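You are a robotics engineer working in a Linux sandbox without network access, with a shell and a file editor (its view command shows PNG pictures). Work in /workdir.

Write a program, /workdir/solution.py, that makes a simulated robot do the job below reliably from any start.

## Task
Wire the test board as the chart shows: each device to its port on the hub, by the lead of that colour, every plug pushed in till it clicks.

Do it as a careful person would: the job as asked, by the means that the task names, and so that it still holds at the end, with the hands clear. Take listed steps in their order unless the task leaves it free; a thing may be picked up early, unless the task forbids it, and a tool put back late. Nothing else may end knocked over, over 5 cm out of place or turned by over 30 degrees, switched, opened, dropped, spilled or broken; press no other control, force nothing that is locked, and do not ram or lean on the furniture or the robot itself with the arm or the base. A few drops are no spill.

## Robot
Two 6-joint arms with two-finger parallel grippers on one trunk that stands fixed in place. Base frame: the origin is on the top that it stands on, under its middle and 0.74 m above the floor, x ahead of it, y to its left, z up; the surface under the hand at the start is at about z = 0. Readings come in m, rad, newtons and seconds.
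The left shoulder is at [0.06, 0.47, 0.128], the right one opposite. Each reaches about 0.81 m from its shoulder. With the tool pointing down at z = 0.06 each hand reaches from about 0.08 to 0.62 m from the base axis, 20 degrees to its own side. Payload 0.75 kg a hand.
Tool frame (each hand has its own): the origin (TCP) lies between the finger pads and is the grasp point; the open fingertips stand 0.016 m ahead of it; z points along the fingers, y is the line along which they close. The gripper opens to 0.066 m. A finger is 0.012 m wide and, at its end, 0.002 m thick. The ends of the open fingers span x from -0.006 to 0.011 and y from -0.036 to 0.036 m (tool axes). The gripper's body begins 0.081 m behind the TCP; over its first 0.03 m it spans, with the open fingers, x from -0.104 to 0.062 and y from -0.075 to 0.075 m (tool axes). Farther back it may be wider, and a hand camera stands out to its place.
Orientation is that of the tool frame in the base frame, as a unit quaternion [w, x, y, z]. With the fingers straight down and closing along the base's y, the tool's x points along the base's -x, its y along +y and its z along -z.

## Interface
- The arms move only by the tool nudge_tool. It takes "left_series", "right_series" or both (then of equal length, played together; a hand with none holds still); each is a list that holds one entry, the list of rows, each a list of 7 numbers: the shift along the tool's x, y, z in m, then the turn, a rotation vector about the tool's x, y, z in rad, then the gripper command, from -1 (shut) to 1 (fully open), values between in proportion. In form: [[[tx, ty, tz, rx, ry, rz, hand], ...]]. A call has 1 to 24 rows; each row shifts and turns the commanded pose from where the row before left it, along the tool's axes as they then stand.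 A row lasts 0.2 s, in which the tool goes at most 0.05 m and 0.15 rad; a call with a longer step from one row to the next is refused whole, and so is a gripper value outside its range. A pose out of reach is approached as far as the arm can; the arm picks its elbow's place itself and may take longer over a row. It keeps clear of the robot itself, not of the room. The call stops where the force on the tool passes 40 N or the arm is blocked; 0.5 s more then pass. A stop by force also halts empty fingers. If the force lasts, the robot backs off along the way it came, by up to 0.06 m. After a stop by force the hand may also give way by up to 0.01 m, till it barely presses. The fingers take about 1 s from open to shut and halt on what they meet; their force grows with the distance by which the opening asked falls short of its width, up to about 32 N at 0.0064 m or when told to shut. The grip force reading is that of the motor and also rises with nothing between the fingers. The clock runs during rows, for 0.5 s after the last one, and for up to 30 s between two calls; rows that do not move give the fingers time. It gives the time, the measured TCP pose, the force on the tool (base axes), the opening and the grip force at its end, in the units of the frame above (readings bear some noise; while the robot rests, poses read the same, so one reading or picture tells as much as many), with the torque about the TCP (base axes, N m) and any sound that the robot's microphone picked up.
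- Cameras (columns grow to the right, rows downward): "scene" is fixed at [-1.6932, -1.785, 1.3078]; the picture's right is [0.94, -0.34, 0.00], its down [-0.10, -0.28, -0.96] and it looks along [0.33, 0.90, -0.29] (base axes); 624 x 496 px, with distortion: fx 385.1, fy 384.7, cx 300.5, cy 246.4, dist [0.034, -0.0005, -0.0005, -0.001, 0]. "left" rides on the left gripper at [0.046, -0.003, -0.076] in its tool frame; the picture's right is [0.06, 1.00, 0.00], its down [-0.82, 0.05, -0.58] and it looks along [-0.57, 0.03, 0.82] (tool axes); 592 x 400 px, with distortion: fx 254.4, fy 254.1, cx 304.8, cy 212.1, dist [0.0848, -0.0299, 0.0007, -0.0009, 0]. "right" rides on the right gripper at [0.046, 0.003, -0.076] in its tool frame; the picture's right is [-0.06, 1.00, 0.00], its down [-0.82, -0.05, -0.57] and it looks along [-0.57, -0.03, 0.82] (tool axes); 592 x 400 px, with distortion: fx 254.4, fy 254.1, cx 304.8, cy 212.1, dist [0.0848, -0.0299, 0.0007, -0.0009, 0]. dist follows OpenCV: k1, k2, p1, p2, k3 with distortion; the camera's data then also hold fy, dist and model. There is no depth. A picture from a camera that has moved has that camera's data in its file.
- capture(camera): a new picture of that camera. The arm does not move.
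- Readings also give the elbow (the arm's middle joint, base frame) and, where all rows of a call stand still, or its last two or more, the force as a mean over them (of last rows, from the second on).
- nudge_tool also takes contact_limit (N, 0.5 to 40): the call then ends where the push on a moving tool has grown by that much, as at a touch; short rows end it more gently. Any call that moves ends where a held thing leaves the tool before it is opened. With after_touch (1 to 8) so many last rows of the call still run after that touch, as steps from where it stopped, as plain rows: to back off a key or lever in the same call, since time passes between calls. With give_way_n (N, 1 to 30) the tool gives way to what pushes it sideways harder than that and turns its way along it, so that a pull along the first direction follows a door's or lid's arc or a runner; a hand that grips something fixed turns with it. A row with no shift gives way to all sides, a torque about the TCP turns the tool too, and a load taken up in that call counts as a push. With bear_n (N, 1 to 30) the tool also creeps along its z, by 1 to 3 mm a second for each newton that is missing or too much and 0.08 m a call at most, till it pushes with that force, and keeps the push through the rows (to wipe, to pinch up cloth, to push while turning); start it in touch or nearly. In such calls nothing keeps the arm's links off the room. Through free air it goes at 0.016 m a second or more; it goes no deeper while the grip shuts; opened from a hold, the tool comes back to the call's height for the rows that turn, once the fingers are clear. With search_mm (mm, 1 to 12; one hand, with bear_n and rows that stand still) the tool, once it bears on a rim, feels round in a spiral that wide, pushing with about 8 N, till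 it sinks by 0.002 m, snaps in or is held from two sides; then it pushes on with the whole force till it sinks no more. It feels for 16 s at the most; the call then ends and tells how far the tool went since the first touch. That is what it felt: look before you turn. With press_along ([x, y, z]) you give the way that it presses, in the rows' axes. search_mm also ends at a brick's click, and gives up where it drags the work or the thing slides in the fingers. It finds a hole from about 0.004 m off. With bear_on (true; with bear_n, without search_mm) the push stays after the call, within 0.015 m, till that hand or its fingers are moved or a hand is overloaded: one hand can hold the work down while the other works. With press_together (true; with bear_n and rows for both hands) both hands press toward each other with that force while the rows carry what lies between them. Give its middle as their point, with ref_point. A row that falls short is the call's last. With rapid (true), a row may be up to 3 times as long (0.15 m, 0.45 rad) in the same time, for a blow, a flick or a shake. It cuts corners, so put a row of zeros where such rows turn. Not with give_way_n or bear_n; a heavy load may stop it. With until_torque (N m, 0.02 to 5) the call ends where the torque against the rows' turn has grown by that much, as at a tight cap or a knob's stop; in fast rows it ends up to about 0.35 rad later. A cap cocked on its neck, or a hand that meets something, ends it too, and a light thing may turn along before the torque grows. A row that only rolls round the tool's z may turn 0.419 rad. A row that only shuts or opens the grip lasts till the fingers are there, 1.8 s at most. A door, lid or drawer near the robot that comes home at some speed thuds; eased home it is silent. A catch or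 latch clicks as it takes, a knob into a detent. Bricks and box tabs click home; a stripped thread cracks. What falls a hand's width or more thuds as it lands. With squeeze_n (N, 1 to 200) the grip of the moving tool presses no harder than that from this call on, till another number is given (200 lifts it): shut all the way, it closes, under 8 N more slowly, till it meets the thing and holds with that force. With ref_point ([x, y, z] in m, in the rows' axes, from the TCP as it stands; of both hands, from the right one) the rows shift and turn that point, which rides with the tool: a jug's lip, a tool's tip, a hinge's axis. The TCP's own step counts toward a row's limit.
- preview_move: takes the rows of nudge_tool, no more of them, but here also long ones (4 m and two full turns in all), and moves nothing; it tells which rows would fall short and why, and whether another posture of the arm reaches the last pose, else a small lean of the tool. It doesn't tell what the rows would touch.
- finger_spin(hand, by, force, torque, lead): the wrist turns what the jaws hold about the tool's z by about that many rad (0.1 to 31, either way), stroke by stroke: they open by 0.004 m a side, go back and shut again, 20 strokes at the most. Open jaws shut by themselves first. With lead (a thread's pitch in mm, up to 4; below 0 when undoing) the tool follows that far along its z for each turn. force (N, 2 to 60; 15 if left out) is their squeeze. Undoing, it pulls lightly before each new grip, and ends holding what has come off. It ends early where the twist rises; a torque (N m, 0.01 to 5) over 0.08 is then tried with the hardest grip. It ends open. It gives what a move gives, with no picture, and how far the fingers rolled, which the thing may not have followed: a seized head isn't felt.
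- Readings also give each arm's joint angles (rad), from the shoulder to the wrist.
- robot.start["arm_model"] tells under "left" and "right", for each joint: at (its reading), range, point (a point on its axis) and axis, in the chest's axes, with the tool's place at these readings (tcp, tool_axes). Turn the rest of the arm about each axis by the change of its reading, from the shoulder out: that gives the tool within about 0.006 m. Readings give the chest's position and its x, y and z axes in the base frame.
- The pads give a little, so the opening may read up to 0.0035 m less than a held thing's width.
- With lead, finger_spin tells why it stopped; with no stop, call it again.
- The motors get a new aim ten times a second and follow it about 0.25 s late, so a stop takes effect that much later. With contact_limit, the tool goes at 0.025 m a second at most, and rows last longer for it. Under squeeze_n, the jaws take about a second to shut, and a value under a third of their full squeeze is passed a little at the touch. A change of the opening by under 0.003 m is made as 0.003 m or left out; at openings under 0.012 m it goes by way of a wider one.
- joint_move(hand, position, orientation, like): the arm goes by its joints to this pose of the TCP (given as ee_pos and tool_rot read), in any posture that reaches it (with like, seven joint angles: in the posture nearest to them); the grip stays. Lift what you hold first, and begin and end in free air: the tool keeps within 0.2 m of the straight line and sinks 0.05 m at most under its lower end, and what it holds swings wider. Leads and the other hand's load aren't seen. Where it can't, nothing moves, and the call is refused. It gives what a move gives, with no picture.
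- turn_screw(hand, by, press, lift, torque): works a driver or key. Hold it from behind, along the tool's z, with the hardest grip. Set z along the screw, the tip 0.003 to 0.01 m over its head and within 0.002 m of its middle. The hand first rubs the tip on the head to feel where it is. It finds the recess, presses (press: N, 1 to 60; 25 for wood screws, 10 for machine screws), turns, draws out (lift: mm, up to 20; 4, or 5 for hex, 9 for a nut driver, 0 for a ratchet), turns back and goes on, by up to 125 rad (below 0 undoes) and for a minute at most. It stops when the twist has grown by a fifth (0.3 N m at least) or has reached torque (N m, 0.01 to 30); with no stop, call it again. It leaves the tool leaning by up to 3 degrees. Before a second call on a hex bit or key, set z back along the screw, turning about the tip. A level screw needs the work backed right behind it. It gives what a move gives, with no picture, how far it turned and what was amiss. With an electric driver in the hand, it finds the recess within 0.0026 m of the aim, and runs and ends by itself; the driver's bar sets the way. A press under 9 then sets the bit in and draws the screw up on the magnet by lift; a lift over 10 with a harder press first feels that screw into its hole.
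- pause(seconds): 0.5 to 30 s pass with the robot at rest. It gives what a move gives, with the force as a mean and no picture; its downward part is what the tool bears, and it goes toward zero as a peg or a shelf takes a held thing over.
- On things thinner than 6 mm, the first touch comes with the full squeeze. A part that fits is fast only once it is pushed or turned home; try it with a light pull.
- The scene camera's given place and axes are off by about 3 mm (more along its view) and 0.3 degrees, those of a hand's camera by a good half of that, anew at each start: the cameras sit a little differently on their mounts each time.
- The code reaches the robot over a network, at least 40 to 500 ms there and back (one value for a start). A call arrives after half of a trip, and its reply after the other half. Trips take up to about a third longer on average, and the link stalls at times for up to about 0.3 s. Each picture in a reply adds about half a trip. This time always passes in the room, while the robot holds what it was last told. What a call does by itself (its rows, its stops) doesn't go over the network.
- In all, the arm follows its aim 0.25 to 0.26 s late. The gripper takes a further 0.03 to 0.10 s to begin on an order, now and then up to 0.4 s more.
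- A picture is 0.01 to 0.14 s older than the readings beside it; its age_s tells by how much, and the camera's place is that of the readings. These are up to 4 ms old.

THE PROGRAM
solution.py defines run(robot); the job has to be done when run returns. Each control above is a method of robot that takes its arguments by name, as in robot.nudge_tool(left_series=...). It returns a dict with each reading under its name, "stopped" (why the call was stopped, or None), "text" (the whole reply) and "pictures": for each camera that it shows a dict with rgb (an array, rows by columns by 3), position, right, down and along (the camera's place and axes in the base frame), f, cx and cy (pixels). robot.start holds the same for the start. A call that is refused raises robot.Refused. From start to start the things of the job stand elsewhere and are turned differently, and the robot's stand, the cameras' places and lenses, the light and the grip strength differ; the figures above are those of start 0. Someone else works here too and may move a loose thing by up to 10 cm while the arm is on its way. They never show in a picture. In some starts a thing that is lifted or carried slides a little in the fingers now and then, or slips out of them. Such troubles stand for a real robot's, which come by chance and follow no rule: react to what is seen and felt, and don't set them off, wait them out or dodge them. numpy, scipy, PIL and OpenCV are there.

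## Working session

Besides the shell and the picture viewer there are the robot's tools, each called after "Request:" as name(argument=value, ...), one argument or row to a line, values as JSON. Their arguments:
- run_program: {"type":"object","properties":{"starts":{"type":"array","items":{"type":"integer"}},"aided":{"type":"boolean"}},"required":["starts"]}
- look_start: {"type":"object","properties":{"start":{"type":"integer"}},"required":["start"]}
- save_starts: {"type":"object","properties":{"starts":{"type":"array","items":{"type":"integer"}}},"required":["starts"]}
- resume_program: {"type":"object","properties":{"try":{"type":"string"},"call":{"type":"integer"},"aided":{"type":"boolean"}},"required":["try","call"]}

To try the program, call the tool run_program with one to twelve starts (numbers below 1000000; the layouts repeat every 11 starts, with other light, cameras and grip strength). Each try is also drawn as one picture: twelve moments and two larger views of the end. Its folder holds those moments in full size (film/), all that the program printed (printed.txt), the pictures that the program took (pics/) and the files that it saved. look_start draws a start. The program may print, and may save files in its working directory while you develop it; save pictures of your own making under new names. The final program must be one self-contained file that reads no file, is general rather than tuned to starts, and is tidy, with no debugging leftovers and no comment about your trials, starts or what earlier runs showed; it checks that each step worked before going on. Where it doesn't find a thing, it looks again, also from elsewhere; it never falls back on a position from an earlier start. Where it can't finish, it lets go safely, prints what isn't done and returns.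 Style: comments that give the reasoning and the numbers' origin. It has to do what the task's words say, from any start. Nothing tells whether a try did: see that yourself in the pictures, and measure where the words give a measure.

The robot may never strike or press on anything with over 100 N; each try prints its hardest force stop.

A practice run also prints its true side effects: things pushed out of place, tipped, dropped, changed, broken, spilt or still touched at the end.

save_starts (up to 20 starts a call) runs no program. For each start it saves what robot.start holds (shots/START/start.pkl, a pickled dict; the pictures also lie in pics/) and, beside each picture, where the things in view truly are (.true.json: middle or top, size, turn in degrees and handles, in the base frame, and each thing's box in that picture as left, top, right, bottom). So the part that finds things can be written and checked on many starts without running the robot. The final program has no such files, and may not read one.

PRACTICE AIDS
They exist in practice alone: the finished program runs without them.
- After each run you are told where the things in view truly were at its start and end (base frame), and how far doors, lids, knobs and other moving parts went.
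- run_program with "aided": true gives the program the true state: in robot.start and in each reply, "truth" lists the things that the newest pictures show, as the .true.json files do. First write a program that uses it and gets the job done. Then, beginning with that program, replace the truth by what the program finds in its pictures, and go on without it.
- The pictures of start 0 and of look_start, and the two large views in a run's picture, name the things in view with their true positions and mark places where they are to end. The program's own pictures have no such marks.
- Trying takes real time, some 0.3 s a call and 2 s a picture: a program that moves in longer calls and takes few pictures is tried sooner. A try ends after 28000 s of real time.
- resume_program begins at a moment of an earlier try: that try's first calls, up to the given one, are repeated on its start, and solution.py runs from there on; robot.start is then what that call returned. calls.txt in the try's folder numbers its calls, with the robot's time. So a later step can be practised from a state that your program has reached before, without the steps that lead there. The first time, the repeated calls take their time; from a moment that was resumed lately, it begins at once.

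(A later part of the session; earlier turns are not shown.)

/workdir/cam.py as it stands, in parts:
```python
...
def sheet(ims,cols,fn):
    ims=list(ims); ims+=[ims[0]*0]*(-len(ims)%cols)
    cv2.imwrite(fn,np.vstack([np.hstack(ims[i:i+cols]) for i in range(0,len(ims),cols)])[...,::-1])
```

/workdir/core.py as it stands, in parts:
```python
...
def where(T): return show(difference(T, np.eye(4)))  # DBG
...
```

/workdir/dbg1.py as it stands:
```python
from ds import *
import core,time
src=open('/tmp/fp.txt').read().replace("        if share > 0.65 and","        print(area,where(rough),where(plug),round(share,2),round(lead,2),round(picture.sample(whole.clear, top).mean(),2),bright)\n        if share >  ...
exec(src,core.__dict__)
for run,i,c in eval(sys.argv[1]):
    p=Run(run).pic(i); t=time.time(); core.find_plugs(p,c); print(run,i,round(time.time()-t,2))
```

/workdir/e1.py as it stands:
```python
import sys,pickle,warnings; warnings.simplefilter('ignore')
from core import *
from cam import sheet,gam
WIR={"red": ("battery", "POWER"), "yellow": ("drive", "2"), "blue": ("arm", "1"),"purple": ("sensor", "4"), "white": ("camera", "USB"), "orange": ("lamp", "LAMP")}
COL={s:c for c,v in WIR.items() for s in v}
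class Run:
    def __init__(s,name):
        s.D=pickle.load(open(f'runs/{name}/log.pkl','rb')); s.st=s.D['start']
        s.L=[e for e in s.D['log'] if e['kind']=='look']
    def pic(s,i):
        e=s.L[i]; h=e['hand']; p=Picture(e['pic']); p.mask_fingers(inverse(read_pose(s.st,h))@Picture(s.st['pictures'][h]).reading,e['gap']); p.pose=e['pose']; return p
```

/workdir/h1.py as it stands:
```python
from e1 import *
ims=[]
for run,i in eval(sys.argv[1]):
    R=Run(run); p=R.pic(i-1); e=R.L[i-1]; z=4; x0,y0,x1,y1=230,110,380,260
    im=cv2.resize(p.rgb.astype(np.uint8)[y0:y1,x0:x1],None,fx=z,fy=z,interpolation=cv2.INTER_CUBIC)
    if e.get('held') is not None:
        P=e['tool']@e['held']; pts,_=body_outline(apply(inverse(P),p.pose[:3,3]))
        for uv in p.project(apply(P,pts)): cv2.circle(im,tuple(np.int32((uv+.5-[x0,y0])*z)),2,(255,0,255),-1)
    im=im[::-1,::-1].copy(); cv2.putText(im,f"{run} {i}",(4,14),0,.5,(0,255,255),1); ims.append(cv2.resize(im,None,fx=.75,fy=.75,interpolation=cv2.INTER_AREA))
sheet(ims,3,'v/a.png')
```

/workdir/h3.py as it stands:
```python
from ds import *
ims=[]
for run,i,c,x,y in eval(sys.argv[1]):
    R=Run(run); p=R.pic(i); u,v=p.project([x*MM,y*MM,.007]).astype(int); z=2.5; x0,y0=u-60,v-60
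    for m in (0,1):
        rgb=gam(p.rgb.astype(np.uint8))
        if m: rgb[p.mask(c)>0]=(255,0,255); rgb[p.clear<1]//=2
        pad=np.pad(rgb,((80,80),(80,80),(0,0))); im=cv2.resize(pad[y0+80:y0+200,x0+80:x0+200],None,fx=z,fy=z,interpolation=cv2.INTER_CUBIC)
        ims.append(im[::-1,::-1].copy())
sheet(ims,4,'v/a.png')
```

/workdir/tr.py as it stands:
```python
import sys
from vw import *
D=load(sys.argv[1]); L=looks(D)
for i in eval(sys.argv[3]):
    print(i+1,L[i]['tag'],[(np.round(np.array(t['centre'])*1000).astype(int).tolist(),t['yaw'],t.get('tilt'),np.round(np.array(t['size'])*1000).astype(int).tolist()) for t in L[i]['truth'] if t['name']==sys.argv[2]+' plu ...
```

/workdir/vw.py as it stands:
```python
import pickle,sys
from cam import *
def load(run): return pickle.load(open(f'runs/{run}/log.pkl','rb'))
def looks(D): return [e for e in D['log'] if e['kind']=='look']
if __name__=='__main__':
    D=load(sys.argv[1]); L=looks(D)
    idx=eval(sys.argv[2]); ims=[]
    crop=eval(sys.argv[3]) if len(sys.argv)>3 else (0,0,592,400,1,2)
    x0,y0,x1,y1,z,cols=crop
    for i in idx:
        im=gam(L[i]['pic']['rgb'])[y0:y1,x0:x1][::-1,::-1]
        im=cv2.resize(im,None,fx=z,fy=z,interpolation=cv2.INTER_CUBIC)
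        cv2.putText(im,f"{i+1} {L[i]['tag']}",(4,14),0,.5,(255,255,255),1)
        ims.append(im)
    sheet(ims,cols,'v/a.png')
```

Request:
run_program(
  starts=[12,14,4,5,6,7,8,9],
  aided=true,
)

```text
start 12: the program ran to its end; ended at 1218 s after 783 calls; force stops 0; side effects: none; picture: runs/021_start12/film.png
truly, at the start (base frame, m): red lead middle [0.053, 0.274, 0.003]; yellow plug middle [0.127, 0.2, 0.007], turned -84.0 degrees; yellow plug middle [0.133, 0.139, 0.007], turned -84.0 degrees; blue plug middle [0.204, 0.149, 0.007], turned -119.0 degrees; blue plug middle [0.175, 0.094, 0.007], turned -119.0 degrees; purple lead middle [0.123, -0.039, 0.003]; purple plug middle [0.223, -0.017, 0.007], turned -95.0 degrees; purple plug middle [0.218, -0.079, 0.007], turned -95.0 degrees; white lead middle [0.052, -0.21, 0.003]; orange plug middle [0.214, -0.158, 0.007], turned -69.0 degrees; orange plug middle [0.236, -0.216, 0.007], turned -69.0 degrees; wiring chart middle [0.515, -0.134, 0.133], turned -91.0 degrees
truly, at the end (base frame, m): red lead middle [0.201, 0.225, 0.027]; red plug middle [0.281, 0.33, 0.041], turned -90.0 degrees; yellow lead middle [0.199, 0.152, 0.024]; yellow plug middle [0.283, 0.252, 0.04], turned -90.0 degrees; blue lead middle [0.209, 0.099, 0.022]; blue plug middle [0.283, 0.182, 0.04], turned -90.0 degrees; purple lead middle [0.193, -0.099, 0.023]; purple plug middle [0.283, -0.182, 0.04], turned -90.0 degrees; white lead middle [0.039, -0.189, 0.003]; orange lead middle [0.207, -0.233, 0.022]; orange plug middle [0.281, -0.119, 0.04], turned -90.0 degrees; orange plug middle [0.281, -0.324, 0.04], turned -90.0 degrees; wiring chart middle [0.515, -0.134, 0.133], turned -91.0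 degrees
Not done: the white lead is not home in socket camera; the white lead is not home in socket USB {'=====': 11, 'FAILED': 4, 'STOPPED': 0, 'rescue': 0, 'SLID': 0, 'pop': 0, 'look front': 10, 'snap': 10, 'wider': 15}

start 14: the program ran to its end; ended at 691 s after 447 calls; force stops 1, the hardest at 40 N; side effects: none; picture: runs/021_start14/film.png
truly, at the start (base frame, m): red lead middle [0.042, 0.211, 0.003]; red plug middle [0.137, 0.247, 0.007], turned -87.0 degrees; red plug middle [0.14, 0.185, 0.007], turned -87.0 degrees; yellow lead middle [0.13, 0.079, 0.003]; yellow plug middle [0.219, 0.131, 0.007], turned -77.0 degrees; yellow plug middle [0.233, 0.071, 0.007], turned -77.0 degrees; blue lead middle [0.121, -0.021, 0.003]; blue plug middle [0.215, 0.02, 0.007], turned -83.0 degrees; blue plug middle [0.223, -0.041, 0.007], turned -83.0 degrees; purple lead middle [0.125, -0.117, 0.003]; purple plug middle [0.228, -0.123, 0.007], turned -111.0 degrees; purple plug middle [0.206, -0.181, 0.007], turned -111.0 degrees; white lead middle [0.137, -0.307, 0.003]; white plug middle [0.231, -0.282, 0.007], turned -93.0 degrees; white plug middle [0.228, -0.344, 0.007], turned -93.0 degrees; orange lead middle [-0.026, -0.318, 0.003]
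truly, at the end (base frame, m): red lead middle [0.2, 0.125, 0.031]; red plug middle [0.281, 0.23, 0.041], turned -90.0 degrees; red plug middle [0.281, 0.019, 0.04], turned -90.0 degrees; yellow lead middle [0.199, 0.052, 0.026]; yellow plug middle [0.283, 0.152, 0.04], turned -90.0 degrees; yellow plug middle [0.283, -0.049, 0.04], turned -90.0 degrees; blue lead middle [0.188, 0.032, 0.022]; blue plug middle [0.283, 0.082, 0.04], turned -89.0 degrees; blue plug middle [0.283, -0.015, 0.04], turned -90.0 degrees; purple lead middle [0.194, -0.196, 0.021]; purple plug middle [0.283, -0.117, 0.04], turned -90.0 degrees; purple plug middle [0.283, -0.282, 0.04], turned -90.0 degrees; white lead middle [0.195, -0.268, 0.021]; white plug middle [0.281, -0.185, 0.04], turned -90.0 degrees; white plug middle [0.281, -0.352, 0.04], turned -92.0 degrees; orange lead middle [0.049, -0.157, 0.004]
Not done: CAPPED {'=====': 13, 'FAILED': 9, 'STOPPED': 10, 'rescue': 4, 'SLID': 1, 'pop': 0, 'look front': 11, 'snap': 10, 'wider': 3}

start 4: the program ran to its end; ended at 837 s after 412 calls; force stops 0; side effects: yellow lead b is still touched; picture: runs/021_start4/film.png
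truly, at the start (base frame, m): red lead middle [0.355, 0.307, 0.003]; red plug middle [0.456, 0.321, 0.007], turned -100.0 degrees; red plug middle [0.445, 0.26, 0.007], turned -100.0 degrees; yellow lead middle [0.255, 0.152, 0.003]; yellow plug middle [0.356, 0.175, 0.007], turned -95.0 degrees; yellow plug middle [0.351, 0.113, 0.007], turned -95.0 degrees; blue lead middle [0.249, -0.014, 0.004]; blue plug middle [0.348, 0.014, 0.007], turned -92.0 degrees; blue plug middle [0.347, -0.048, 0.007], turned -92.0 degrees; purple lead middle [0.35, -0.038, 0.003]; purple plug middle [0.448, -0.005, 0.007], turned -89.0 degrees; purple plug middle [0.449, -0.067, 0.007], turned -89.0 degrees; white lead middle [0.263, -0.172, 0.003]; white plug middle [0.361, -0.198, 0.007], turned -123.0 degrees; white plug middle [0.328, -0.25, 0.007], turned -123.0 degrees; orange lead middle [0.281, -0.373, 0.003]
truly, at the end (base frame, m): red lead middle [0.411, 0.18, 0.068]; yellow lead middle [0.346, 0.278, 0.128]; yellow plug middle [0.482, 0.204, 0.042], turned -96.0 degrees; yellow plug middle [0.223, 0.354, 0.238], turned 91.0 degrees; blue lead middle [0.431, 0.143, 0.045]; blue plug middle [0.482, 0.133, 0.041], turned -93.0 degrees; purple lead middle [0.393, -0.15, 0.025]; purple plug middle [0.483, -0.067, 0.04], turned -90.0 degrees; purple plug middle [0.483, -0.232, 0.04], turned -90.0 degrees; white lead middle [0.394, -0.218, 0.021]; white plug middle [0.481, -0.135, 0.04], turned -90.0 degrees; white plug middle [0.481, -0.302, 0.04], turned -90.0 degrees; orange lead middle [0.4, -0.271, 0.025]; orange plug middle [0.481, -0.169, 0.04], turned -89.0 degrees; orange plug middle [0.481, -0.374, 0.04], turned -90.0 degrees
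Not done: CAPPED {'=====': 19, 'FAILED': 8, 'STOPPED': 2, 'rescue': 14, 'SLID': 0, 'pop': 0, 'look front': 11, 'snap': 11, 'wider': 10}

start 5: the program ran to its end; ended at 602 s after 315 calls; force stops 0; side effects: none; picture: runs/021_start5/film.png
truly, at the start (base frame, m): yellow lead middle [0.158, 0.205, 0.003]; yellow plug middle [0.25, 0.251, 0.007], turned -81.0 degrees; yellow plug middle [0.26, 0.19, 0.007], turned -81.0 degrees; blue lead middle [0.155, 0.083, 0.003]; blue plug middle [0.25, 0.121, 0.007], turned -85.0 degrees; blue plug middle [0.255, 0.059, 0.007], turned -85.0 degrees; purple lead middle [0.12, -0.039, 0.003]; purple plug middle [0.219, -0.011, 0.007], turned -92.0 degrees; purple plug middle [0.218, -0.073, 0.007], turned -92.0 degrees; white lead middle [0.155, -0.172, 0.003]; wiring chart middle [0.565, 0.108, 0.133], turned -91.0 degrees
truly, at the end (base frame, m): red lead middle [0.251, 0.275, 0.024]; red plug middle [0.331, 0.38, 0.04], turned -90.0 degrees; yellow lead middle [0.25, 0.201, 0.021]; yellow plug middle [0.333, 0.302, 0.04], turned -90.0 degrees; blue lead middle [0.237, 0.184, 0.022]; blue plug middle [0.333, 0.232, 0.04], turned -90.0 degrees; purple lead middle [0.244, -0.049, 0.021]; purple plug middle [0.333, -0.132, 0.04], turned -90.0 degrees; white lead middle [0.244, -0.118, 0.022]; white plug middle [0.331, -0.035, 0.04], turned -90.0 degrees; white plug middle [0.331, -0.202, 0.04], turned -90.0 degrees; orange lead middle [0.249, -0.172, 0.026]; orange plug middle [0.331, -0.069, 0.04], turned -89.0 degrees; orange plug middle [0.331, -0.274, 0.04], turned -90.0 degrees; wiring chart middle [0.565, 0.108, 0.133], turned -91.0 degrees
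All leads are plugged in as the chart shows. {'=====': 12, 'FAILED': 0, 'STOPPED': 0, 'rescue': 0, 'SLID': 0, 'pop': 0, 'look front': 12, 'snap': 12, 'wider': 2}

start 6: the program ran to its end; ended at 643 s after 336 calls; force stops 0; side effects: none; picture: runs/021_start6/film.png
truly, at the start (base frame, m): red lead middle [0.341, 0.274, 0.003]; red plug middle [0.428, 0.326, 0.007], turned -77.0 degrees; red plug middle [0.443, 0.266, 0.007], turned -77.0 degrees; yellow lead middle [0.338, 0.165, 0.003]; yellow plug middle [0.441, 0.179, 0.007], turned -100.0 degrees; yellow plug middle [0.43, 0.118, 0.007], turned -100.0 degrees; blue lead middle [0.333, -0.015, 0.003]; blue plug middle [0.411, 0.054, 0.007], turned -66.0 degrees; blue plug middle [0.436, -0.003, 0.007], turned -66.0 degrees; purple lead middle [0.268, -0.125, 0.003]; purple plug middle [0.367, -0.097, 0.007], turned -92.0 degrees; purple plug middle [0.365, -0.159, 0.007], turned -92.0 degrees; white lead middle [0.332, -0.198, 0.003]; white plug middle [0.437, -0.202, 0.007], turned -117.0 degrees; white plug middle [0.409, -0.258, 0.007], turned -117.0 degrees; orange lead middle [0.311, -0.382, 0.003]
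truly, at the end (base frame, m): red lead middle [0.401, 0.175, 0.026]; red plug middle [0.481, 0.28, 0.04], turned -90.0 degrees; yellow lead middle [0.399, 0.102, 0.023]; yellow plug middle [0.483, 0.202, 0.04], turned -90.0 degrees; blue plug middle [0.483, 0.132, 0.04], turned -90.0 degrees; purple lead middle [0.393, -0.15, 0.023]; purple plug middle [0.483, -0.232, 0.04], turned -90.0 degrees; white lead middle [0.394, -0.223, 0.021]; white plug middle [0.481, -0.135, 0.04], turned -90.0 degrees; white plug middle [0.481, -0.302, 0.04], turned -91.0 degrees; orange lead middle [0.399, -0.271, 0.026]; orange plug middle [0.481, -0.374, 0.04], turned -90.0 degrees
All leads are plugged in as the chart shows. {'=====': 13, 'FAILED': 0, 'STOPPED': 0, 'rescue': 2, 'SLID': 0, 'pop': 0, 'look front': 12, 'snap': 12, 'wider': 4}

start 7: the program ran to its end; ended at 646 s after 355 calls; force stops 1, the hardest at 40 N; side effects: none; picture: runs/021_start7/film.png
truly, at the start (base frame, m): red lead middle [0.114, 0.252, 0.003]; red plug middle [0.194, 0.315, 0.007], turned -70.0 degrees; red plug middle [0.215, 0.257, 0.007], turned -70.0 degrees; yellow lead middle [0.072, 0.154, 0.003]; yellow plug middle [0.164, 0.199, 0.007], turned -81.0 degrees; yellow plug middle [0.174, 0.138, 0.007], turned -81.0 degrees; blue lead middle [0.137, 0.054, 0.003]; blue plug middle [0.236, 0.083, 0.007], turned -91.0 degrees; blue plug middle [0.236, 0.021, 0.007], turned -91.0 degrees; purple lead middle [0.187, -0.055, 0.003]; purple plug middle [0.287, -0.029, 0.007], turned -93.0 degrees; purple plug middle [0.284, -0.091, 0.007], turned -93.0 degrees; white lead middle [0.081, -0.233, 0.003]; white plug middle [0.151, -0.159, 0.007], turned -62.0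 degrees; white plug middle [0.181, -0.213, 0.007], turned -62.0 degrees; orange lead middle [0.127, -0.245, 0.004]
truly, at the end (base frame, m): red lead middle [0.251, 0.226, 0.024]; red plug middle [0.331, 0.33, 0.04], turned -90.0 degrees; red plug middle [0.331, 0.12, 0.04], turned -91.0 degrees; yellow lead middle [0.249, 0.152, 0.025]; yellow plug middle [0.333, 0.252, 0.04], turned -90.0 degrees; yellow plug middle [0.333, 0.051, 0.04], turned -90.0 degrees; blue lead middle [0.237, 0.134, 0.024]; blue plug middle [0.333, 0.182, 0.04], turned -90.0 degrees; blue plug middle [0.333, 0.085, 0.04], turned -90.0 degrees; purple lead middle [0.244, -0.099, 0.021]; purple plug middle [0.333, -0.017, 0.04], turned -90.0 degrees; purple plug middle [0.333, -0.182, 0.04], turned -90.0 degrees; white lead middle [0.244, -0.168, 0.022]; white plug middle [0.331, -0.085, 0.04], turned -90.0 degrees; white plug middle [0.331, -0.252, 0.04], turned -90.0 degrees; orange lead middle [0.249, -0.221, 0.027]
All leads are plugged in as the chart shows. {'=====': 13, 'FAILED': 1, 'STOPPED': 1, 'rescue': 0, 'SLID': 1, 'pop': 0, 'look front': 13, 'snap': 12, 'wider': 3}

start 8: the program ran to its end; ended at 709 s after 358 calls; force stops 0; side effects: none; picture: runs/021_start8/film.png
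truly, at the start (base frame, m): red lead middle [0.253, 0.33, 0.003]; red plug middle [0.353, 0.346, 0.007], turned -99.0 degrees; red plug middle [0.344, 0.284, 0.007], turned -99.0 degrees; yellow lead middle [0.145, 0.202, 0.003]; yellow plug middle [0.248, 0.199, 0.007], turned -109.0 degrees; blue lead middle [0.195, 0.042, 0.003]; blue plug middle [0.295, 0.068, 0.007], turned -93.0 degrees; blue plug middle [0.292, 0.006, 0.007], turned -92.0 degrees; purple lead middle [0.228, -0.052, 0.003]; purple plug middle [0.331, -0.041, 0.007], turned -102.0 degrees; purple plug middle [0.318, -0.102, 0.007], turned -102.0 degrees; white lead middle [0.142, -0.172, 0.003]; orange lead middle [0.23, -0.228, 0.003]; orange plug middle [0.336, -0.212, 0.007], turned -121.0 degrees; orange plug middle [0.304, -0.265, 0.007], turned -121.0 degrees; wiring chart middle [0.641, 0.041, 0.133], turned -90.0 degrees
truly, at the end (base frame, m): red lead middle [0.301, 0.225, 0.026]; red plug middle [0.381, 0.33, 0.04], turned -89.0 degrees; yellow lead middle [0.299, 0.152, 0.023]; yellow plug middle [0.383, 0.252, 0.04], turned -90.0 degrees; blue plug middle [0.383, 0.182, 0.04], turned -90.0 degrees; purple lead middle [0.294, -0.099, 0.02]; purple plug middle [0.383, -0.182, 0.04], turned -90.0 degrees; white lead middle [0.292, -0.174, 0.025]; white plug middle [0.381, -0.086, 0.04], turned -88.0 degrees; orange lead middle [0.303, -0.231, 0.026]; orange plug middle [0.381, -0.119, 0.04], turned -90.0 degrees; orange plug middle [0.381, -0.324, 0.041], turned -91.0 degrees
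All leads are plugged in as the chart shows. {'=====': 15, 'FAILED': 1, 'STOPPED': 1, 'rescue': 5, 'SLID': 0, 'pop': 0, 'look front': 12, 'snap': 12, 'wider': 1}

start 9: the program ran to its end; ended at 599 s after 328 calls; force stops 0; side effects: none; picture: runs/021_start9/film.png
truly, at the start (base frame, m): red lead middle [0.283, 0.356, 0.003]; red plug middle [0.376, 0.397, 0.007], turned -84.0 degrees; red plug middle [0.382, 0.335, 0.007], turned -84.0 degrees; yellow lead middle [0.226, 0.167, 0.003]; yellow plug middle [0.327, 0.19, 0.007], turned -95.0 degrees; yellow plug middle [0.321, 0.128, 0.007], turned -95.0 degrees; blue lead middle [0.297, 0.151, 0.004]; blue plug middle [0.401, 0.165, 0.007], turned -101.0 degrees; blue plug middle [0.389, 0.104, 0.007], turned -101.0 degrees; purple lead middle [0.234, -0.038, 0.003]; purple plug middle [0.337, -0.03, 0.007], turned -103.0 degrees; purple plug middle [0.324, -0.09, 0.007], turned -103.0 degrees; white lead middle [0.252, -0.212, 0.003]; white plug middle [0.339, -0.16, 0.007], turned -77.0 degrees; white plug middle [0.353, -0.22, 0.007], turned -77.0 degrees; orange lead middle [0.304, -0.396, 0.003]
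truly, at the end (base frame, m): red lead middle [0.35, 0.224, 0.028]; red plug middle [0.431, 0.33, 0.04], turned -90.0 degrees; yellow lead middle [0.349, 0.152, 0.024]; yellow plug middle [0.433, 0.252, 0.04], turned -90.0 degrees; blue lead middle [0.338, 0.132, 0.021]; blue plug middle [0.433, 0.182, 0.04], turned -90.0 degrees; purple lead middle [0.344, -0.098, 0.021]; white lead middle [0.344, -0.168, 0.022]; white plug middle [0.431, -0.252, 0.04], turned -90.0 degrees; orange lead middle [0.349, -0.221, 0.026]; orange plug middle [0.431, -0.119, 0.04], turned -90.0 degrees; orange plug middle [0.431, -0.324, 0.04], turned -90.0 degrees
All leads are plugged in as the chart shows. {'=====': 12, 'FAILED': 0, 'STOPPED': 0, 'rescue': 1, 'SLID': 0, 'pop': 0, 'look front': 12, 'snap': 12, 'wider': 4}
```

```bash
cd /workdir; cat > nt.sh <<'E'
#!/bin/bash
# nt.sh RUN FROM TO [regex of lines to drop]
awk -v a=$2 -v b=$3 '$1>=a && $1<=b' runs/$1/notes.txt | grep -v -E "${4:-push|settled|eased|HEARD|chart|^[0-9]+ +\[|stands}" | sed 's/  */ /g; s/\[ /[/g; s/np.float64//g' | cut -c1-${5:-150}
E
chmod +x nt.sh; grep -E "white|FAILED" runs/021_start12/notes.txt | sed 's/  */ /g' | cut -c1-150 | head -30; python3 - <<'E'
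from e1 import *
R=Run('021_start12'); print([(i,e['tag'][:1],e['hand'][0]) for i,e in enumerate(R.L[:16])])
ims=[]
for i in (11,12,13,14): ims.append(R.pic(i).rgb.astype(np.uint8)[::-1,::-1])
sheet(ims,2,'v/a.png')
E
```

```text
9 {'red': ('battery', 'POWER'), 'orange': ('lamp', 'LAMP'), 'yellow': ('drive', '2'), 'blue': ('arm', '1'), 'purple': ('sensor', '4'), 'white': ('came
12 seen white [-148. -246.7 6.9 -0. -3.2] 0.94 [-144.6 -184.8 6.9 -0.2 -2.4] 1.00
23 seen white [-152.8 -183. 6.6 -0.1 -7.2] 0.80
26 seen white [-153. -183.4 6.9 0.2 -6.7] 0.75
28 seen white [-168.3 -200.4 6.8 0. 12.2] 0.73
41 seen white [-152.9 -183.4 6.9 0.1 -6.5] 0.75
52 FAILED ('white',) no loose plug found
92 seen white [-153. -183.4 6.9 -0. -7. ] 0.75
103 FAILED ('white',) no loose plug found
112 seen white [-153. -183.4 6.9 0.2 -6.9] 0.75
123 FAILED ('white',) no loose plug found
132 seen white [-152.9 -183.5 6.9 0.1 -6.8] 0.74
143 FAILED ('white',) no loose plug found
Not done: the white lead is not home in socket camera; the white lead is not home in socket USB
[(0, '', 'l'), (1, '', 'l'), (2, 'c', 'l'), (3, 'c', 'l'), (4, '', 'r'), (5, '', 'r'), (6, 'c', 'r'), (7, 'c', 'r'), (8, 'c', 'r'), (9, 'v', 'r'), (10, 'v', 'r'), (11, 'v', 'r'), (12, 'v', 'l'), (13, 'v', 'l'), (14, 'v', 'l'), (15, 'v', 'r')]
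```

View /workdir/v/a.png

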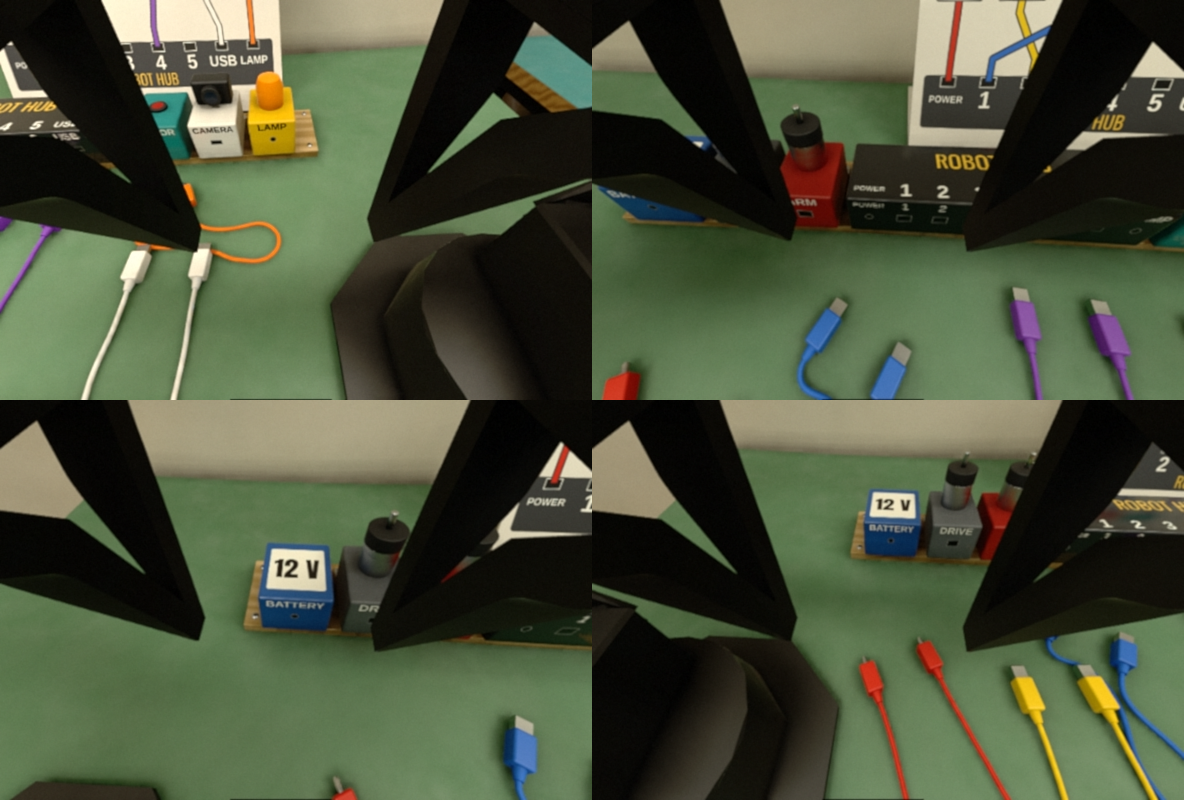

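```bash
cd /workdir && python3 tr.py 021_start12 white "[11,22,27,40]"; python3 h3.py "[('021_start12',22,'white',-153,-190),('021_start12',25,'white',-153,-190),('021_start12',27,'white',-153,-190),('021_start12',40,'white',-153,-190)]"; sed -n '/^def find_plugs/,/^    return plugs/p' core.py > /tmp/fp.txt; python3 dbg1.py "[('021_start12',i,'white') for i in (22,25,27,40)]"
```

```text
12 view [([150, -184, 7], -93.0, 90, [15, 14, 46]), ([147, -246, 7], -93.0, 90, [15, 14, 46])]
23 view [([142, -183, 7], -97.0, 90, [15, 14, 46]), ([127, -201, 7], -79.0, 90, [15, 14, 46])]
28 view [([142, -183, 7], -97.0, 90, [15, 14, 46]), ([127, -201, 7], -79.0, 90, [15, 14, 46])]
41 view [([142, -183, 7], -97.0, 90, [15, 14, 46]), ([127, -201, 7], -79.0, 90, [15, 14, 46])]
1412 [-152.4 -183.2    7.     0.     0.   -10. ] [-152.8 -183.     6.6   -0.1   -0.4   -7.2] 0.8 0.31 1.0 True
021_start12 22 0.93
485 [-251.8 -458.6    7.     0.     0.    20. ] [-252.6 -457.7    7.1    0.3   -0.3   14.3] 0.35 0.14 0.67 False
1596 [-152.8 -184.6    7.     0.     0.   -10. ] [-153.  -183.4    6.9    0.2   -0.    -6.7] 0.75 0.34 1.0 True
021_start12 25 1.72
1726 [-163.3 -196.8    7.    -0.    -0.  -150. ] [-168.3 -200.4    6.8   -0.3    0.  -167.8] 0.73 -0.3 1.0 True
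021_start12 27 0.92
441 [-250.9 -456.8    7.     0.     0.    20. ] [-249.4 -456.9    7.1    0.2   -0.5   19.4] 0.54 0.47 0.76 False
1578 [-152.9 -184.8    7.     0.     0.   -10. ] [-152.9 -183.4    6.9    0.1   -0.1   -6.5] 0.75 0.36 1.0 True
021_start12 40 1.7
```

View /workdir/v/a.png

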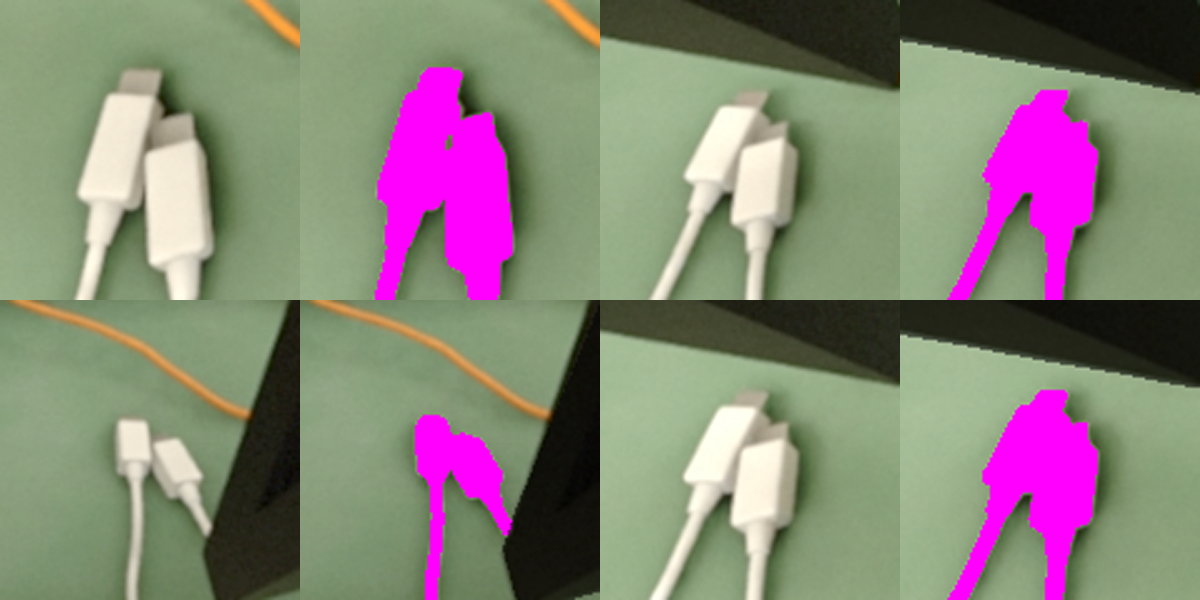

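```bash
cd /workdir && grep -n -E "=====|FAILED|STOPPED|SLID" runs/021_start14/notes.txt | sed 's/  */ /g' | cut -d: -f2- | cut -c1-140; ./nt.sh 021_start14 50 200 "push|settled|eased|HEARD|chart|^[0-9]+ +\[|stands|look|FAILED" | head -60
```

```text
16 ===== blue arm [-81.1 120.1 6.6 -0.1 -0.4 6.1] 07:09:49
19 ===== blue 1 [-67.8 63.8 6.3 1.8 -0.7 -29.9] 07:11:25
22 ===== yellow drive [-77. 230.4 6.6 -0.2 -0.4 12.5] 07:12:33
25 ===== yellow 2 [-59.6 172.6 6.8 0.1 -0.1 -12.6] 07:13:24
27 ===== yellow 2 [-83.5 142.8 6.6 0.8 -0.4 -26.6] 07:14:21
30 ===== red battery [-157.9 346.9 6.5 0.6 -0.5 3.2] 07:15:45
34 ===== red POWER [-131. 243.8 6.3 1.1 -1.4 -60.6] 07:17:04
37 ===== white camera [ -66.6 -244. 6.6 -0.1 -0.5 -3.1] 07:18:45
40 ===== white USB [ -61.5 -184. 6.7 -0.2 -0.3 8.2] 07:19:49
43 ===== purple 4 [-68. -22.1 6.5 1.9 -0.6 -20. ] 07:20:46
46 ===== purple sensor [-88.4 -81.4 6.8 1.6 -0.2 -24.6] 07:21:45
48 held [-0.5 -1.4 1.1 -1. 0.2 0.5] 0.83 [-1.4 -1.5 3. -0.4 -4.2 0.6] 0.93 SLID
49 STOPPED stopped in row 5 (right hand): the force on the tool passed its limit at 40 N (the readings are from after the stop); the command
49 FAILED ('purple',) stopped in row 5 (right hand): the force on the tool passed its limit at 40 N (the readings are from after the stop); 
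49 STOPPED stopped in row 8 (right hand): the held thing left the tool; the commanded pose is now the measured one [ -76.5 -184.2 28.9]
51 ===== purple sensor [ -57.3 -191.6 6.4 2.7 -1.2 -40. ] 07:23:09
54 ===== orange LAMP [-223.1 -190.4 6.4 0.1 -0.6 -2.1] 07:25:17
56 STOPPED None [-104.2 -80.7 130. ]
56 FAILED ('orange',) the arm can't get there
56 STOPPED None [-105.4 -79.8 130.2]
56 FAILED ('orange',) the arm can't get there
56 STOPPED None [-105.8 -79.8 130.4]
56 FAILED ('orange',) the arm can't get there
56 STOPPED None [-107.5 -79.6 131.9]
56 FAILED ('orange',) the arm can't get there
56 STOPPED None [-108.6 -81.2 132.9]
56 FAILED ('orange',) the arm can't get there
56 STOPPED None [-110.6 -80.6 135.1]
56 FAILED () the arm can't get there
56 STOPPED None [-111.9 -80.5 136.4]
56 FAILED ('orange',) the arm can't get there
56 STOPPED None [-113.6 -80.8 137.8]
56 FAILED () the arm can't get there
50 seen purple [-57.5 -192.1 6.6 -1.1 -44.8] 1.00
51 seen purple [-57.3 -191.6 6.4 2.7 -40. ] 0.74
51 ===== purple sensor [-57.3 -191.6 6.4 2.7 -1.2 -40. ] 07:23:09
51 plan right [28. -1. 0. 28. 0.] clutter 0.0 plain 0.0 bend 2.49
52 again [0.2 -1. -0.5 0.1 1.3 -4.2] 1.0
52 plan right [28. -5. 0. 28. 0.] clutter 0.0 plain 0.0 bend 2.49
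52 grip 0.0139 [-0.8 0.3 16. 0.7 -151.1 3.1]
52 back 0 [0.0, 0.0, 0.0, 0.0, 0.0]
53 held [0.3 -1. -0.5 -0.5 -0.5 -0. ] 0.94 [0.4 -1. -0.6 -0.5 -0.7 -0.1] 0.94 
54 seen orange [-225.3 -252.4 6.5 -0.1 -2.5] 1.00 [-223.1 -190.4 6.4 0.1 -2.1] 1.00
54 ===== orange LAMP [-223.1 -190.4 6.4 0.1 -0.6 -2.1] 07:25:17
54 plan rescue right [12. 0. 180. 28. 0.] clutter 0.0 plain 0.0 bend 2.17
55 wider ({}, 0)
55 again [0.1 0.1 -0.4 -0.3 -0.3 -0.1] 0.93
55 plan rescue right [12. 0. 180. 28. 0.] clutter 0.0 plain 0.0 bend 2.17
55 grip 0.0139 [1.9 -1. 14.2 178.8 -0.1 -19.7]
55 back 0 [0.0, 0.0, 0.0, 0.05, 0.36]
55 tow [-225.3 -252.4 6.5 -0.1 0. -2.5] [array([-145.3, 147.6, 110. , 0.3, -0.9, 60. ])]
56 wider ({}, 0)
56 put down [-130. -72.4 7. ] 0.19
56 STOPPED None [-104.2 -80.7 130. ]
56 STOPPED None [-105.4 -79.8 130.2]
56 STOPPED None [-105.8 -79.8 130.4]
56 STOPPED None [-107.5 -79.6 131.9]
56 STOPPED None [-108.6 -81.2 132.9]
56 STOPPED None [-110.6 -80.6 135.1]
56 STOPPED None [-111.9 -80.5 136.4]
56 STOPPED None [-113.6 -80.8 137.8]
```

```bash
cd /workdir && ./nt.sh 021_start14 47 49 "NOTHING" 190; python3 - <<'E'
from e1 import *
R=Run('021_start14'); n=0
for k,e in enumerate(R.D['log']):
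    if e['kind']=='move' and 'out of reach' in e['reply']['text']:
        r=e['reply']
        if n<3: 
            print(R.D['log'][k-1].get('q'), r['right_joint angles'],[l[:200] for l in r['text'].split('\n') if 'reach' in l or 'right joints' in l])
        n+=1
print(R.st['arm_model']['right']['range'])
E
python3 h1.py "[('021_start14',48),('021_start14',49),('021_start14',53)]"; grep -E "=====|FAILED|STOPPED|SLID" runs/021_start7/notes.txt runs/021_start8/notes.txt -h | grep -B1 -E "FAILED|STOPPED|SLID" | sed 's/  */ /g' | cut -c1-150
```

```text
47 again [-0. 0.4 -0.1 0.2 -0.2 0.1] 0.98
47 plan right [12. -9. 0. 21. 0.] clutter 0.01 plain 0.1 bend 2.34
47 settled 0 [0.3 0.7 0.1 -0. -0.2 0. ] [-0.4 0.9 2.5]
47 settled 0 [0. -0.1 -0. -0. -0.2 0. ] [0.2 0.5 3.1]
47 grip 0.0139 [-6.8 0.3 14.8 0.4 -167.7 2.7]
47 back 30 [0.22, 0.04, 0.0, 0.0, 0.0]
48 look front ['sensor'] [-0.1 -0. -0.1 0. -0. -0. ]
48 held [-0.5 -1.4 1.1 -1. 0.2 0.5] 0.83 [-1.4 -1.5 3. -0.4 -4.2 0.6] 0.93 SLID
48 settled 0 [0.1 -0.3 -0.2 0.2 -0. -0.1] [-4.5 -2.6 0.6]
48 push 7 [-10.5 0.2 0.6 0.2 -0.2 -0.1] [-4.3 -2.2 -1.1] 33
48 push 12 [-9.2 0.1 0.1 0.1 0.2 0.1] [-10.2 -1.6 -0.8] 33
48 push 17 [-7. -0.1 -0.3 0.3 0. -0. ] [-12.1 0. -1.7] 33
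48 push 21 [-4.1 0.1 -0.2 0.4 -0.1 -0.1] [-20. -2.5 -3.6] 33
48 pushed [-4. 0.3 -0.1 0.4 0.1 -0.3] [-26.9 -2. -0.1]
48 eased [-4. -0.7 -0.2 0.4 0.2 -0.3] [-1.1 -2. -3.8]
48 push 24 [-4. -0.7 -0.2 0.4 0.2 -0.3] [-1.1 -2. -3.8] 33
48 pushed [-3.9 0.3 0.1 0.6 0.5 0.1] [-30.2 -3.2 -1.3]
48 eased [-3.6 -0.9 -0.1 0.5 0.5 -0. ] [2.6 0.9 -6.7]
48 push 26 [-3.6 -0.9 -0.1 0.5 0.5 -0. ] [2.6 0.9 -6.7] 33
48 pushed [-3.9 0.1 -0. 0.6 0.6 0.2] [-33.1 -1.5 -3.1]
48 eased [-3.5 -1.1 0.1 0.4 0.6 0.2] [1.2 -0.2 -4.2]
48 push 30 [-3.5 -1.1 0.1 0.4 0.6 0.2] [1.2 -0.2 -4.2] 33
48 pushed [-3.5 0.4 0.1 0.7 0.7 0.3] [-38.8 -3.7 0.7]
48 eased [-3.3 -1. 0.1 0.4 0.7 0.4] [-0.7 -2.3 -3.3]
49 wider ({}, 1)
49 STOPPED stopped in row 5 (right hand): the force on the tool passed its limit at 40 N (the readings are from after the stop); the commanded pose is now the measured one [-30.9 -182. 60.5]
49 FAILED ('purple',) stopped in row 5 (right hand): the force on the tool passed its limit at 40 N (the readings are from after the stop); the commanded pose is now the measured one
49 STOPPED stopped in row 8 (right hand): the held thing left the tool; the commanded pose is now the measured one [-76.5 -184.2 28.9]
None [1.075, 0.04, 0.0, 1.871, 0.079, 1.447, -3.054] ['right hand out of reach, approached as far as the arm can: row 19 (row 19: joint 6 at its end (1 is at the shoulder); short by 0.003 m and 0.105 rad)', "right joints allow a turn about the tool's z of: [6.109, 0.0]"]
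None [1.082, 0.04, 0.0, 1.871, 0.075, 1.449, -3.056] ['right hand out of reach, approached as far as the arm can: row 3 (row 3: joint 6 at its end (1 is at the shoulder); short by 0.003 m and 0.035 rad)', "right joints allow a turn about the tool's z of: [6.109, 0.0]"]
None [1.086, 0.04, 0.0, 1.871, 0.072, 1.449, -3.058] ['right hand out of reach, approached as far as the arm can: row 2 (row 2: joint 6 at its end (1 is at the shoulder); short by 0.003 m and 0.017 rad)', "right joints allow a turn about the tool's z of: [6.109, 0.0]"]
[[-3.05433, 3.05433], [-1.81514, 1.22173], [0.0, 0.0], [0.03491, 3.10669], [-3.05433, 3.05433], [-1.8326, 2.19911], [-3.05433, 3.05433]]
29 ===== blue arm [-109.8 83.3 6.4 0.3 -0.2 -0.1] 07:13:30
31 held [-0.6 -0. 0.6 -0.3 0.1 -0. ] 0.88 [-1.4 0. 2.2 -0.3 -2.5 -0. ] 0.99 SLID
32 STOPPED stopped in row 5 (left hand): the force on the tool passed its limit at 40 N (the readings are from after the stop); the commanded pose is 
32 FAILED ('blue',) stopped in row 5 (left hand): the force on the tool passed its limit at 40 N (the readings are from after the stop); the commanded
--
53 ===== purple sensor [ -82.9 -164.9 6.2 1.6 -1.1 -42.6] 07:21:50
54 STOPPED stopped in row 8 (right hand): the held thing left the tool; the commanded pose is now the measured one [ -84.2 -164.3 86.6]
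54 FAILED ('purple',) stopped in row 8 (right hand): the held thing left the tool; the commanded pose is now the measured one
```

View /workdir/v/a.png

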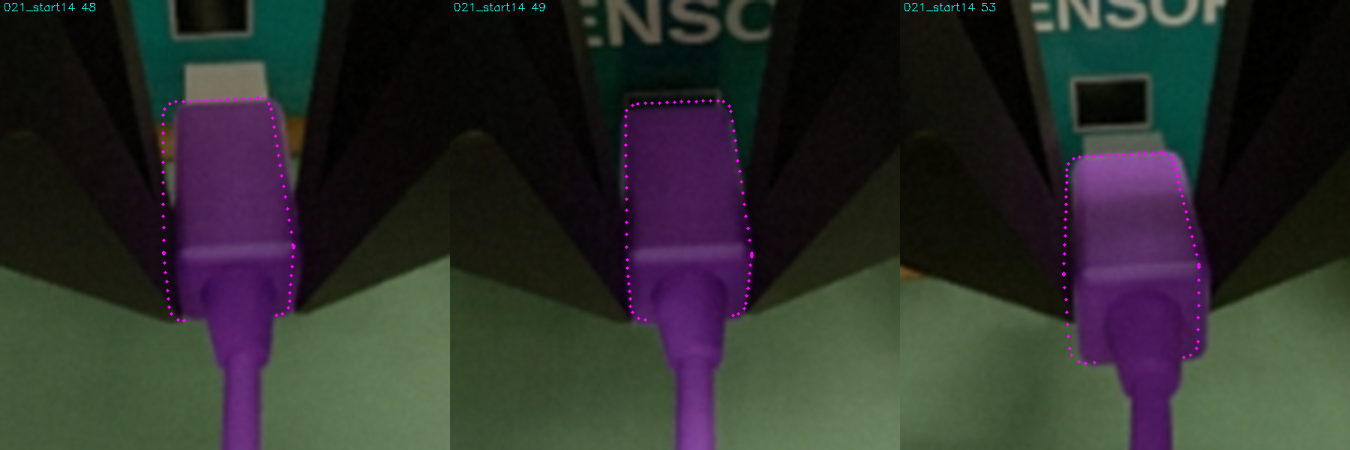

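```bash
cd /workdir && ./nt.sh 021_start7 30 36 "NOTHING" 130 | grep -v -E "eased|seen|settled"; python3 - <<'E'
from e1 import *
np.set_printoptions(precision=2)
for run,i,c in (('021_start14',48,'purple'),('021_start7',31,'blue')):
    R=Run(run); log=R.D['log']; k=[j for j,e in enumerate(log) if e is R.L[i-1]][0]
    for e in log[k:k+19]:
        if e['kind']=='look': print('look',[(t['centre'],t['yaw'],t['tilt'],t['foot_top_z']) for t in e['truth'] if t['name']==c+' plug' and t['centre'][2]>.02]); continue
        r=e['reply']; h=e['hand']; print(where(e['tool'])[:3],r[h+'_ft_force'],r[h+'_ft_torque'],r[h+'_finger_gap'],r.get('heard',''))
E
```

```text
30 again [0.1 -0.1 -0.1 0.7 0.6 -0.6] 1.0
30 plan left [20. -9. 0. 21. 0.] clutter 0.02 plain 0.24 bend 2.04
30 grip 0.0139 [-3.4 -0.8 20.2 0.4 -159.6 1.3]
30 back 45 [0.58, 0.33, 0.04, 0.0, 0.0]
31 look front ['arm'] [0. 0.1 0.1 0. -0. 0. ]
31 held [-0.6 -0. 0.6 -0.3 0.1 -0. ] 0.88 [-1.4 0. 2.2 -0.3 -2.5 -0. ] 0.99 SLID
31 push 7 [-10.7 0.3 0.4 0.1 0. 0.1] [-4.9 4.8 0.1] 31
31 push 12 [-7.4 0.1 -0.1 0.1 0. 0.2] [-9.2 2. -1.9] 31
31 push 17 [-4.3 -0.1 -0.1 -0.1 -0.1 0.1] [-13.6 2.1 -0.7] 31
31 push 21 [-4. 0.1 -0.2 0. 0.1 -0.3] [-22.6 5.5 0.1] 31
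31 pushed [-3.3 0.2 -0.4 0.2 0.1 -0.5] [-25.3 5.5 0.3]
31 push 24 [-3.3 0.2 -0.4 0.2 0.1 -0.4] [1.3 -2.4 1.9] 31
31 pushed [-2.4 0.2 -0.3 0.2 0.2 -0.6] [-29.6 4.9 -0.1]
31 push 26 [-2.4 0.2 -0.1 0.2 0.1 -0.6] [1. 0. -0.9] 31
31 pushed [-2.1 0.2 -0.3 0.2 0.3 -0.6] [-31.4 3.3 -0.2]
31 push 30 [-2.1 0.1 -0.1 0.1 0.2 -0.6] [0.7 -0.4 -1.5] 31
31 pushed [-1.9 0. -0.2 0.3 0.3 -1. ] [-35.3 2.7 -0.4]
32 STOPPED stopped in row 5 (left hand): the force on the tool passed its limit at 40 N (the readings are from after the stop); th
32 FAILED ('blue',) stopped in row 5 (left hand): the force on the tool passed its limit at 40 N (the readings are from after the 
34 ===== blue arm [-65.8 182.3 6.8 0.5 -0.1 -0.4] 07:15:07
34 plan left [20. -1. 0. 28. 0.] clutter 0.0 plain 0.0 bend 2.03
35 again [0.6 -0. -0.1 0.2 1.4 0.2] 1.0
35 plan left [20. -1. 0. 28. 0.] clutter 0.0 plain 0.0 bend 2.03
35 grip 0.0139 [1. -1.1 12.8 0.3 -158.7 0.7]
35 back 0 [0.0, 0.0, 0.0, 0.03, 0.28]
36 look front ['arm'] [0. -0.1 0. 0. -0. -0. ]
36 held [0.1 -0. 0. -0. 1.9 -0.5] 1.0 [0.5 -0.1 -1. 0. 5.4 -0.4] 1.0 
36 push 7 [-10. 0. -0.2 0.1 0.4 -0.1] [-4.8 4.2 -1. ] 33
36 push 12 [-7.9 -0. -0.4 -0.2 0. 0.1] [-6.3 -1.6 -1.8] 33
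36 push 17 [-4.3 0.2 -0.3 -0.3 0. 0.1] [-15.9 4.1 -1.4] 33
36 push 21 [-2.9 0.1 -0.7 -0.2 0. -0.3] [-22.2 4. 0.3] 33
36 HEARD snap
36 pushed [1.5 0.3 -0.7 -0.3 -0.2 -0.3] [-25.2 3.2 -1. ]
look [([0.283, -0.117, 0.04], -90.0, 89, [0.033, 0.048]), ([0.251, -0.283, 0.04], -91.0, 90, [0.033, 0.047])]
[ -45.3 -180.6   56.3] [-3.7, -2.1, -0.4] [0.05, -0.1, -0.07] 0.0139 
[ -38.6 -180.8   56.2] [-4.5, -2.6, 0.6] [-0.03, 0.06, -0.12] 0.0139 
[ -35.2 -180.3   57. ] [-4.3, -2.2, -1.1] [0.1, -0.05, -0.1] 0.0139 
[ -33.8 -180.5   56.6] [-10.2, -1.6, -0.8] [-0.17, 0.16, -0.06] 0.0139 
[ -31.6 -180.7   56.2] [-12.1, 0.0, -1.7] [-0.04, 0.45, -0.1] 0.0139 
[ -28.8 -180.5   56.3] [-20.0, -2.5, -3.6] [0.16, 0.05, 0.02] 0.0139 
[ -28.6 -180.3   56.4] [-26.9, -2.0, -0.1] [-0.09, 0.32, -0.08] 0.0139 
[ -28.6 -181.3   56.4] [-1.1, -2.0, -3.8] [0.13, -0.11, 0.05] 0.0139 
[ -28.4 -180.4   56.7] [-30.2, -3.2, -1.3] [0.26, 0.18, 0.08] 0.0139 
[ -28.2 -181.5   56.5] [2.6, 0.9, -6.7] [0.16, -0.11, 0.04] 0.0139 
[ -28.3 -180.6   56.6] [-33.1, -1.5, -3.1] [0.16, 0.05, 0.05] 0.0139 
[ -28.  -181.8   56.7] [1.2, -0.2, -4.2] [0.01, -0.14, 0.05] 0.0139 
[ -27.9 -180.4   56.7] [-38.8, -3.7, 0.7] [0.08, 0.21, -0.01] 0.0139 
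[ -27.7 -181.7   56.7] [-0.7, -2.3, -3.3] [0.21, -0.18, 0.12] 0.0139 
look [([0.283, -0.117, 0.04], -90.0, 90, [0.033, 0.047]), ([0.277, -0.282, 0.043], -89.0, 83, [0.033, 0.053])]
[ -30.9 -182.    60.5] [-3.5, -1.1, 1.0] [0.08, -0.21, 0.04] 0.0139 
[ -76.5 -184.2   28.9] [-0.1, -1.2, 3.1] [0.16, -0.04, 0.08] 0.0 
[ -77.2 -183.1   29.6] [-0.5, -1.1, 0.0] [0.11, -0.01, -0.11] 0.0279 
look [([0.301, 0.181, 0.041], -90.0, 90, [0.034, 0.048])]
[-46.  180.8  60. ] [-2.6, 4.4, 0.2] [-0.05, -0.02, 0.02] 0.0139 
[-39.6 181.6  59.2] [-4.6, 4.7, 1.1] [0.04, 0.0, 0.03] 0.0139 
[-39.7 181.8  59.3] [-0.2, 1.8, -1.4] [-0.09, 0.01, 0.04] 0.0139 
[-36.1 182.4  60.2] [-4.9, 4.8, 0.1] [-0.12, 0.0, 0.02] 0.0139 
[-32.8 182.2  59.8] [-9.2, 2.0, -1.9] [0.03, 0.16, 0.05] 0.0139 
[-29.7 182.1  59.7] [-13.6, 2.1, -0.7] [0.02, 0.18, -0.19] 0.0139 
[-29.3 182.2  59.7] [-22.6, 5.5, 0.1] [-0.04, 0.15, -0.09] 0.0139 
[-28.6 182.3  59.5] [-25.3, 5.5, 0.3] [-0.18, 0.33, -0.12] 0.0139 
[-28.6 182.3  59.5] [1.3, -2.4, 1.9] [0.15, -0.03, -0.01] 0.0139 
[-27.7 182.3  59.6] [-29.6, 4.9, -0.1] [-0.01, 0.19, -0.14] 0.0139 
[-27.7 182.3  59.8] [1.0, 0.0, -0.9] [0.06, -0.21, 0.02] 0.0139 
[-27.4 182.3  59.6] [-31.4, 3.3, -0.2] [-0.09, 0.29, -0.1] 0.0139 
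[-27.4 182.3  59.8] [0.7, -0.4, -1.5] [-0.01, -0.22, -0.06] 0.0139 
[-27.2 182.2  59.7] [-35.3, 2.7, -0.4] [-0.07, 0.25, -0.12] 0.0139 
[-27.2 182.3  59.9] [1.1, -2.7, -0.9] [0.11, -0.09, -0.05] 0.0139 
look [([0.328, 0.182, 0.042], -90.0, 85, [0.033, 0.051])]
[-29.6 183.5  60.5] [-1.4, 3.6, -2.1] [-0.08, -0.2, -0.11] 0.0139 
[-79.  181.4  24.5] [-2.5, 0.8, 12.7] [0.18, -0.02, 0.05] 0.0139 
```

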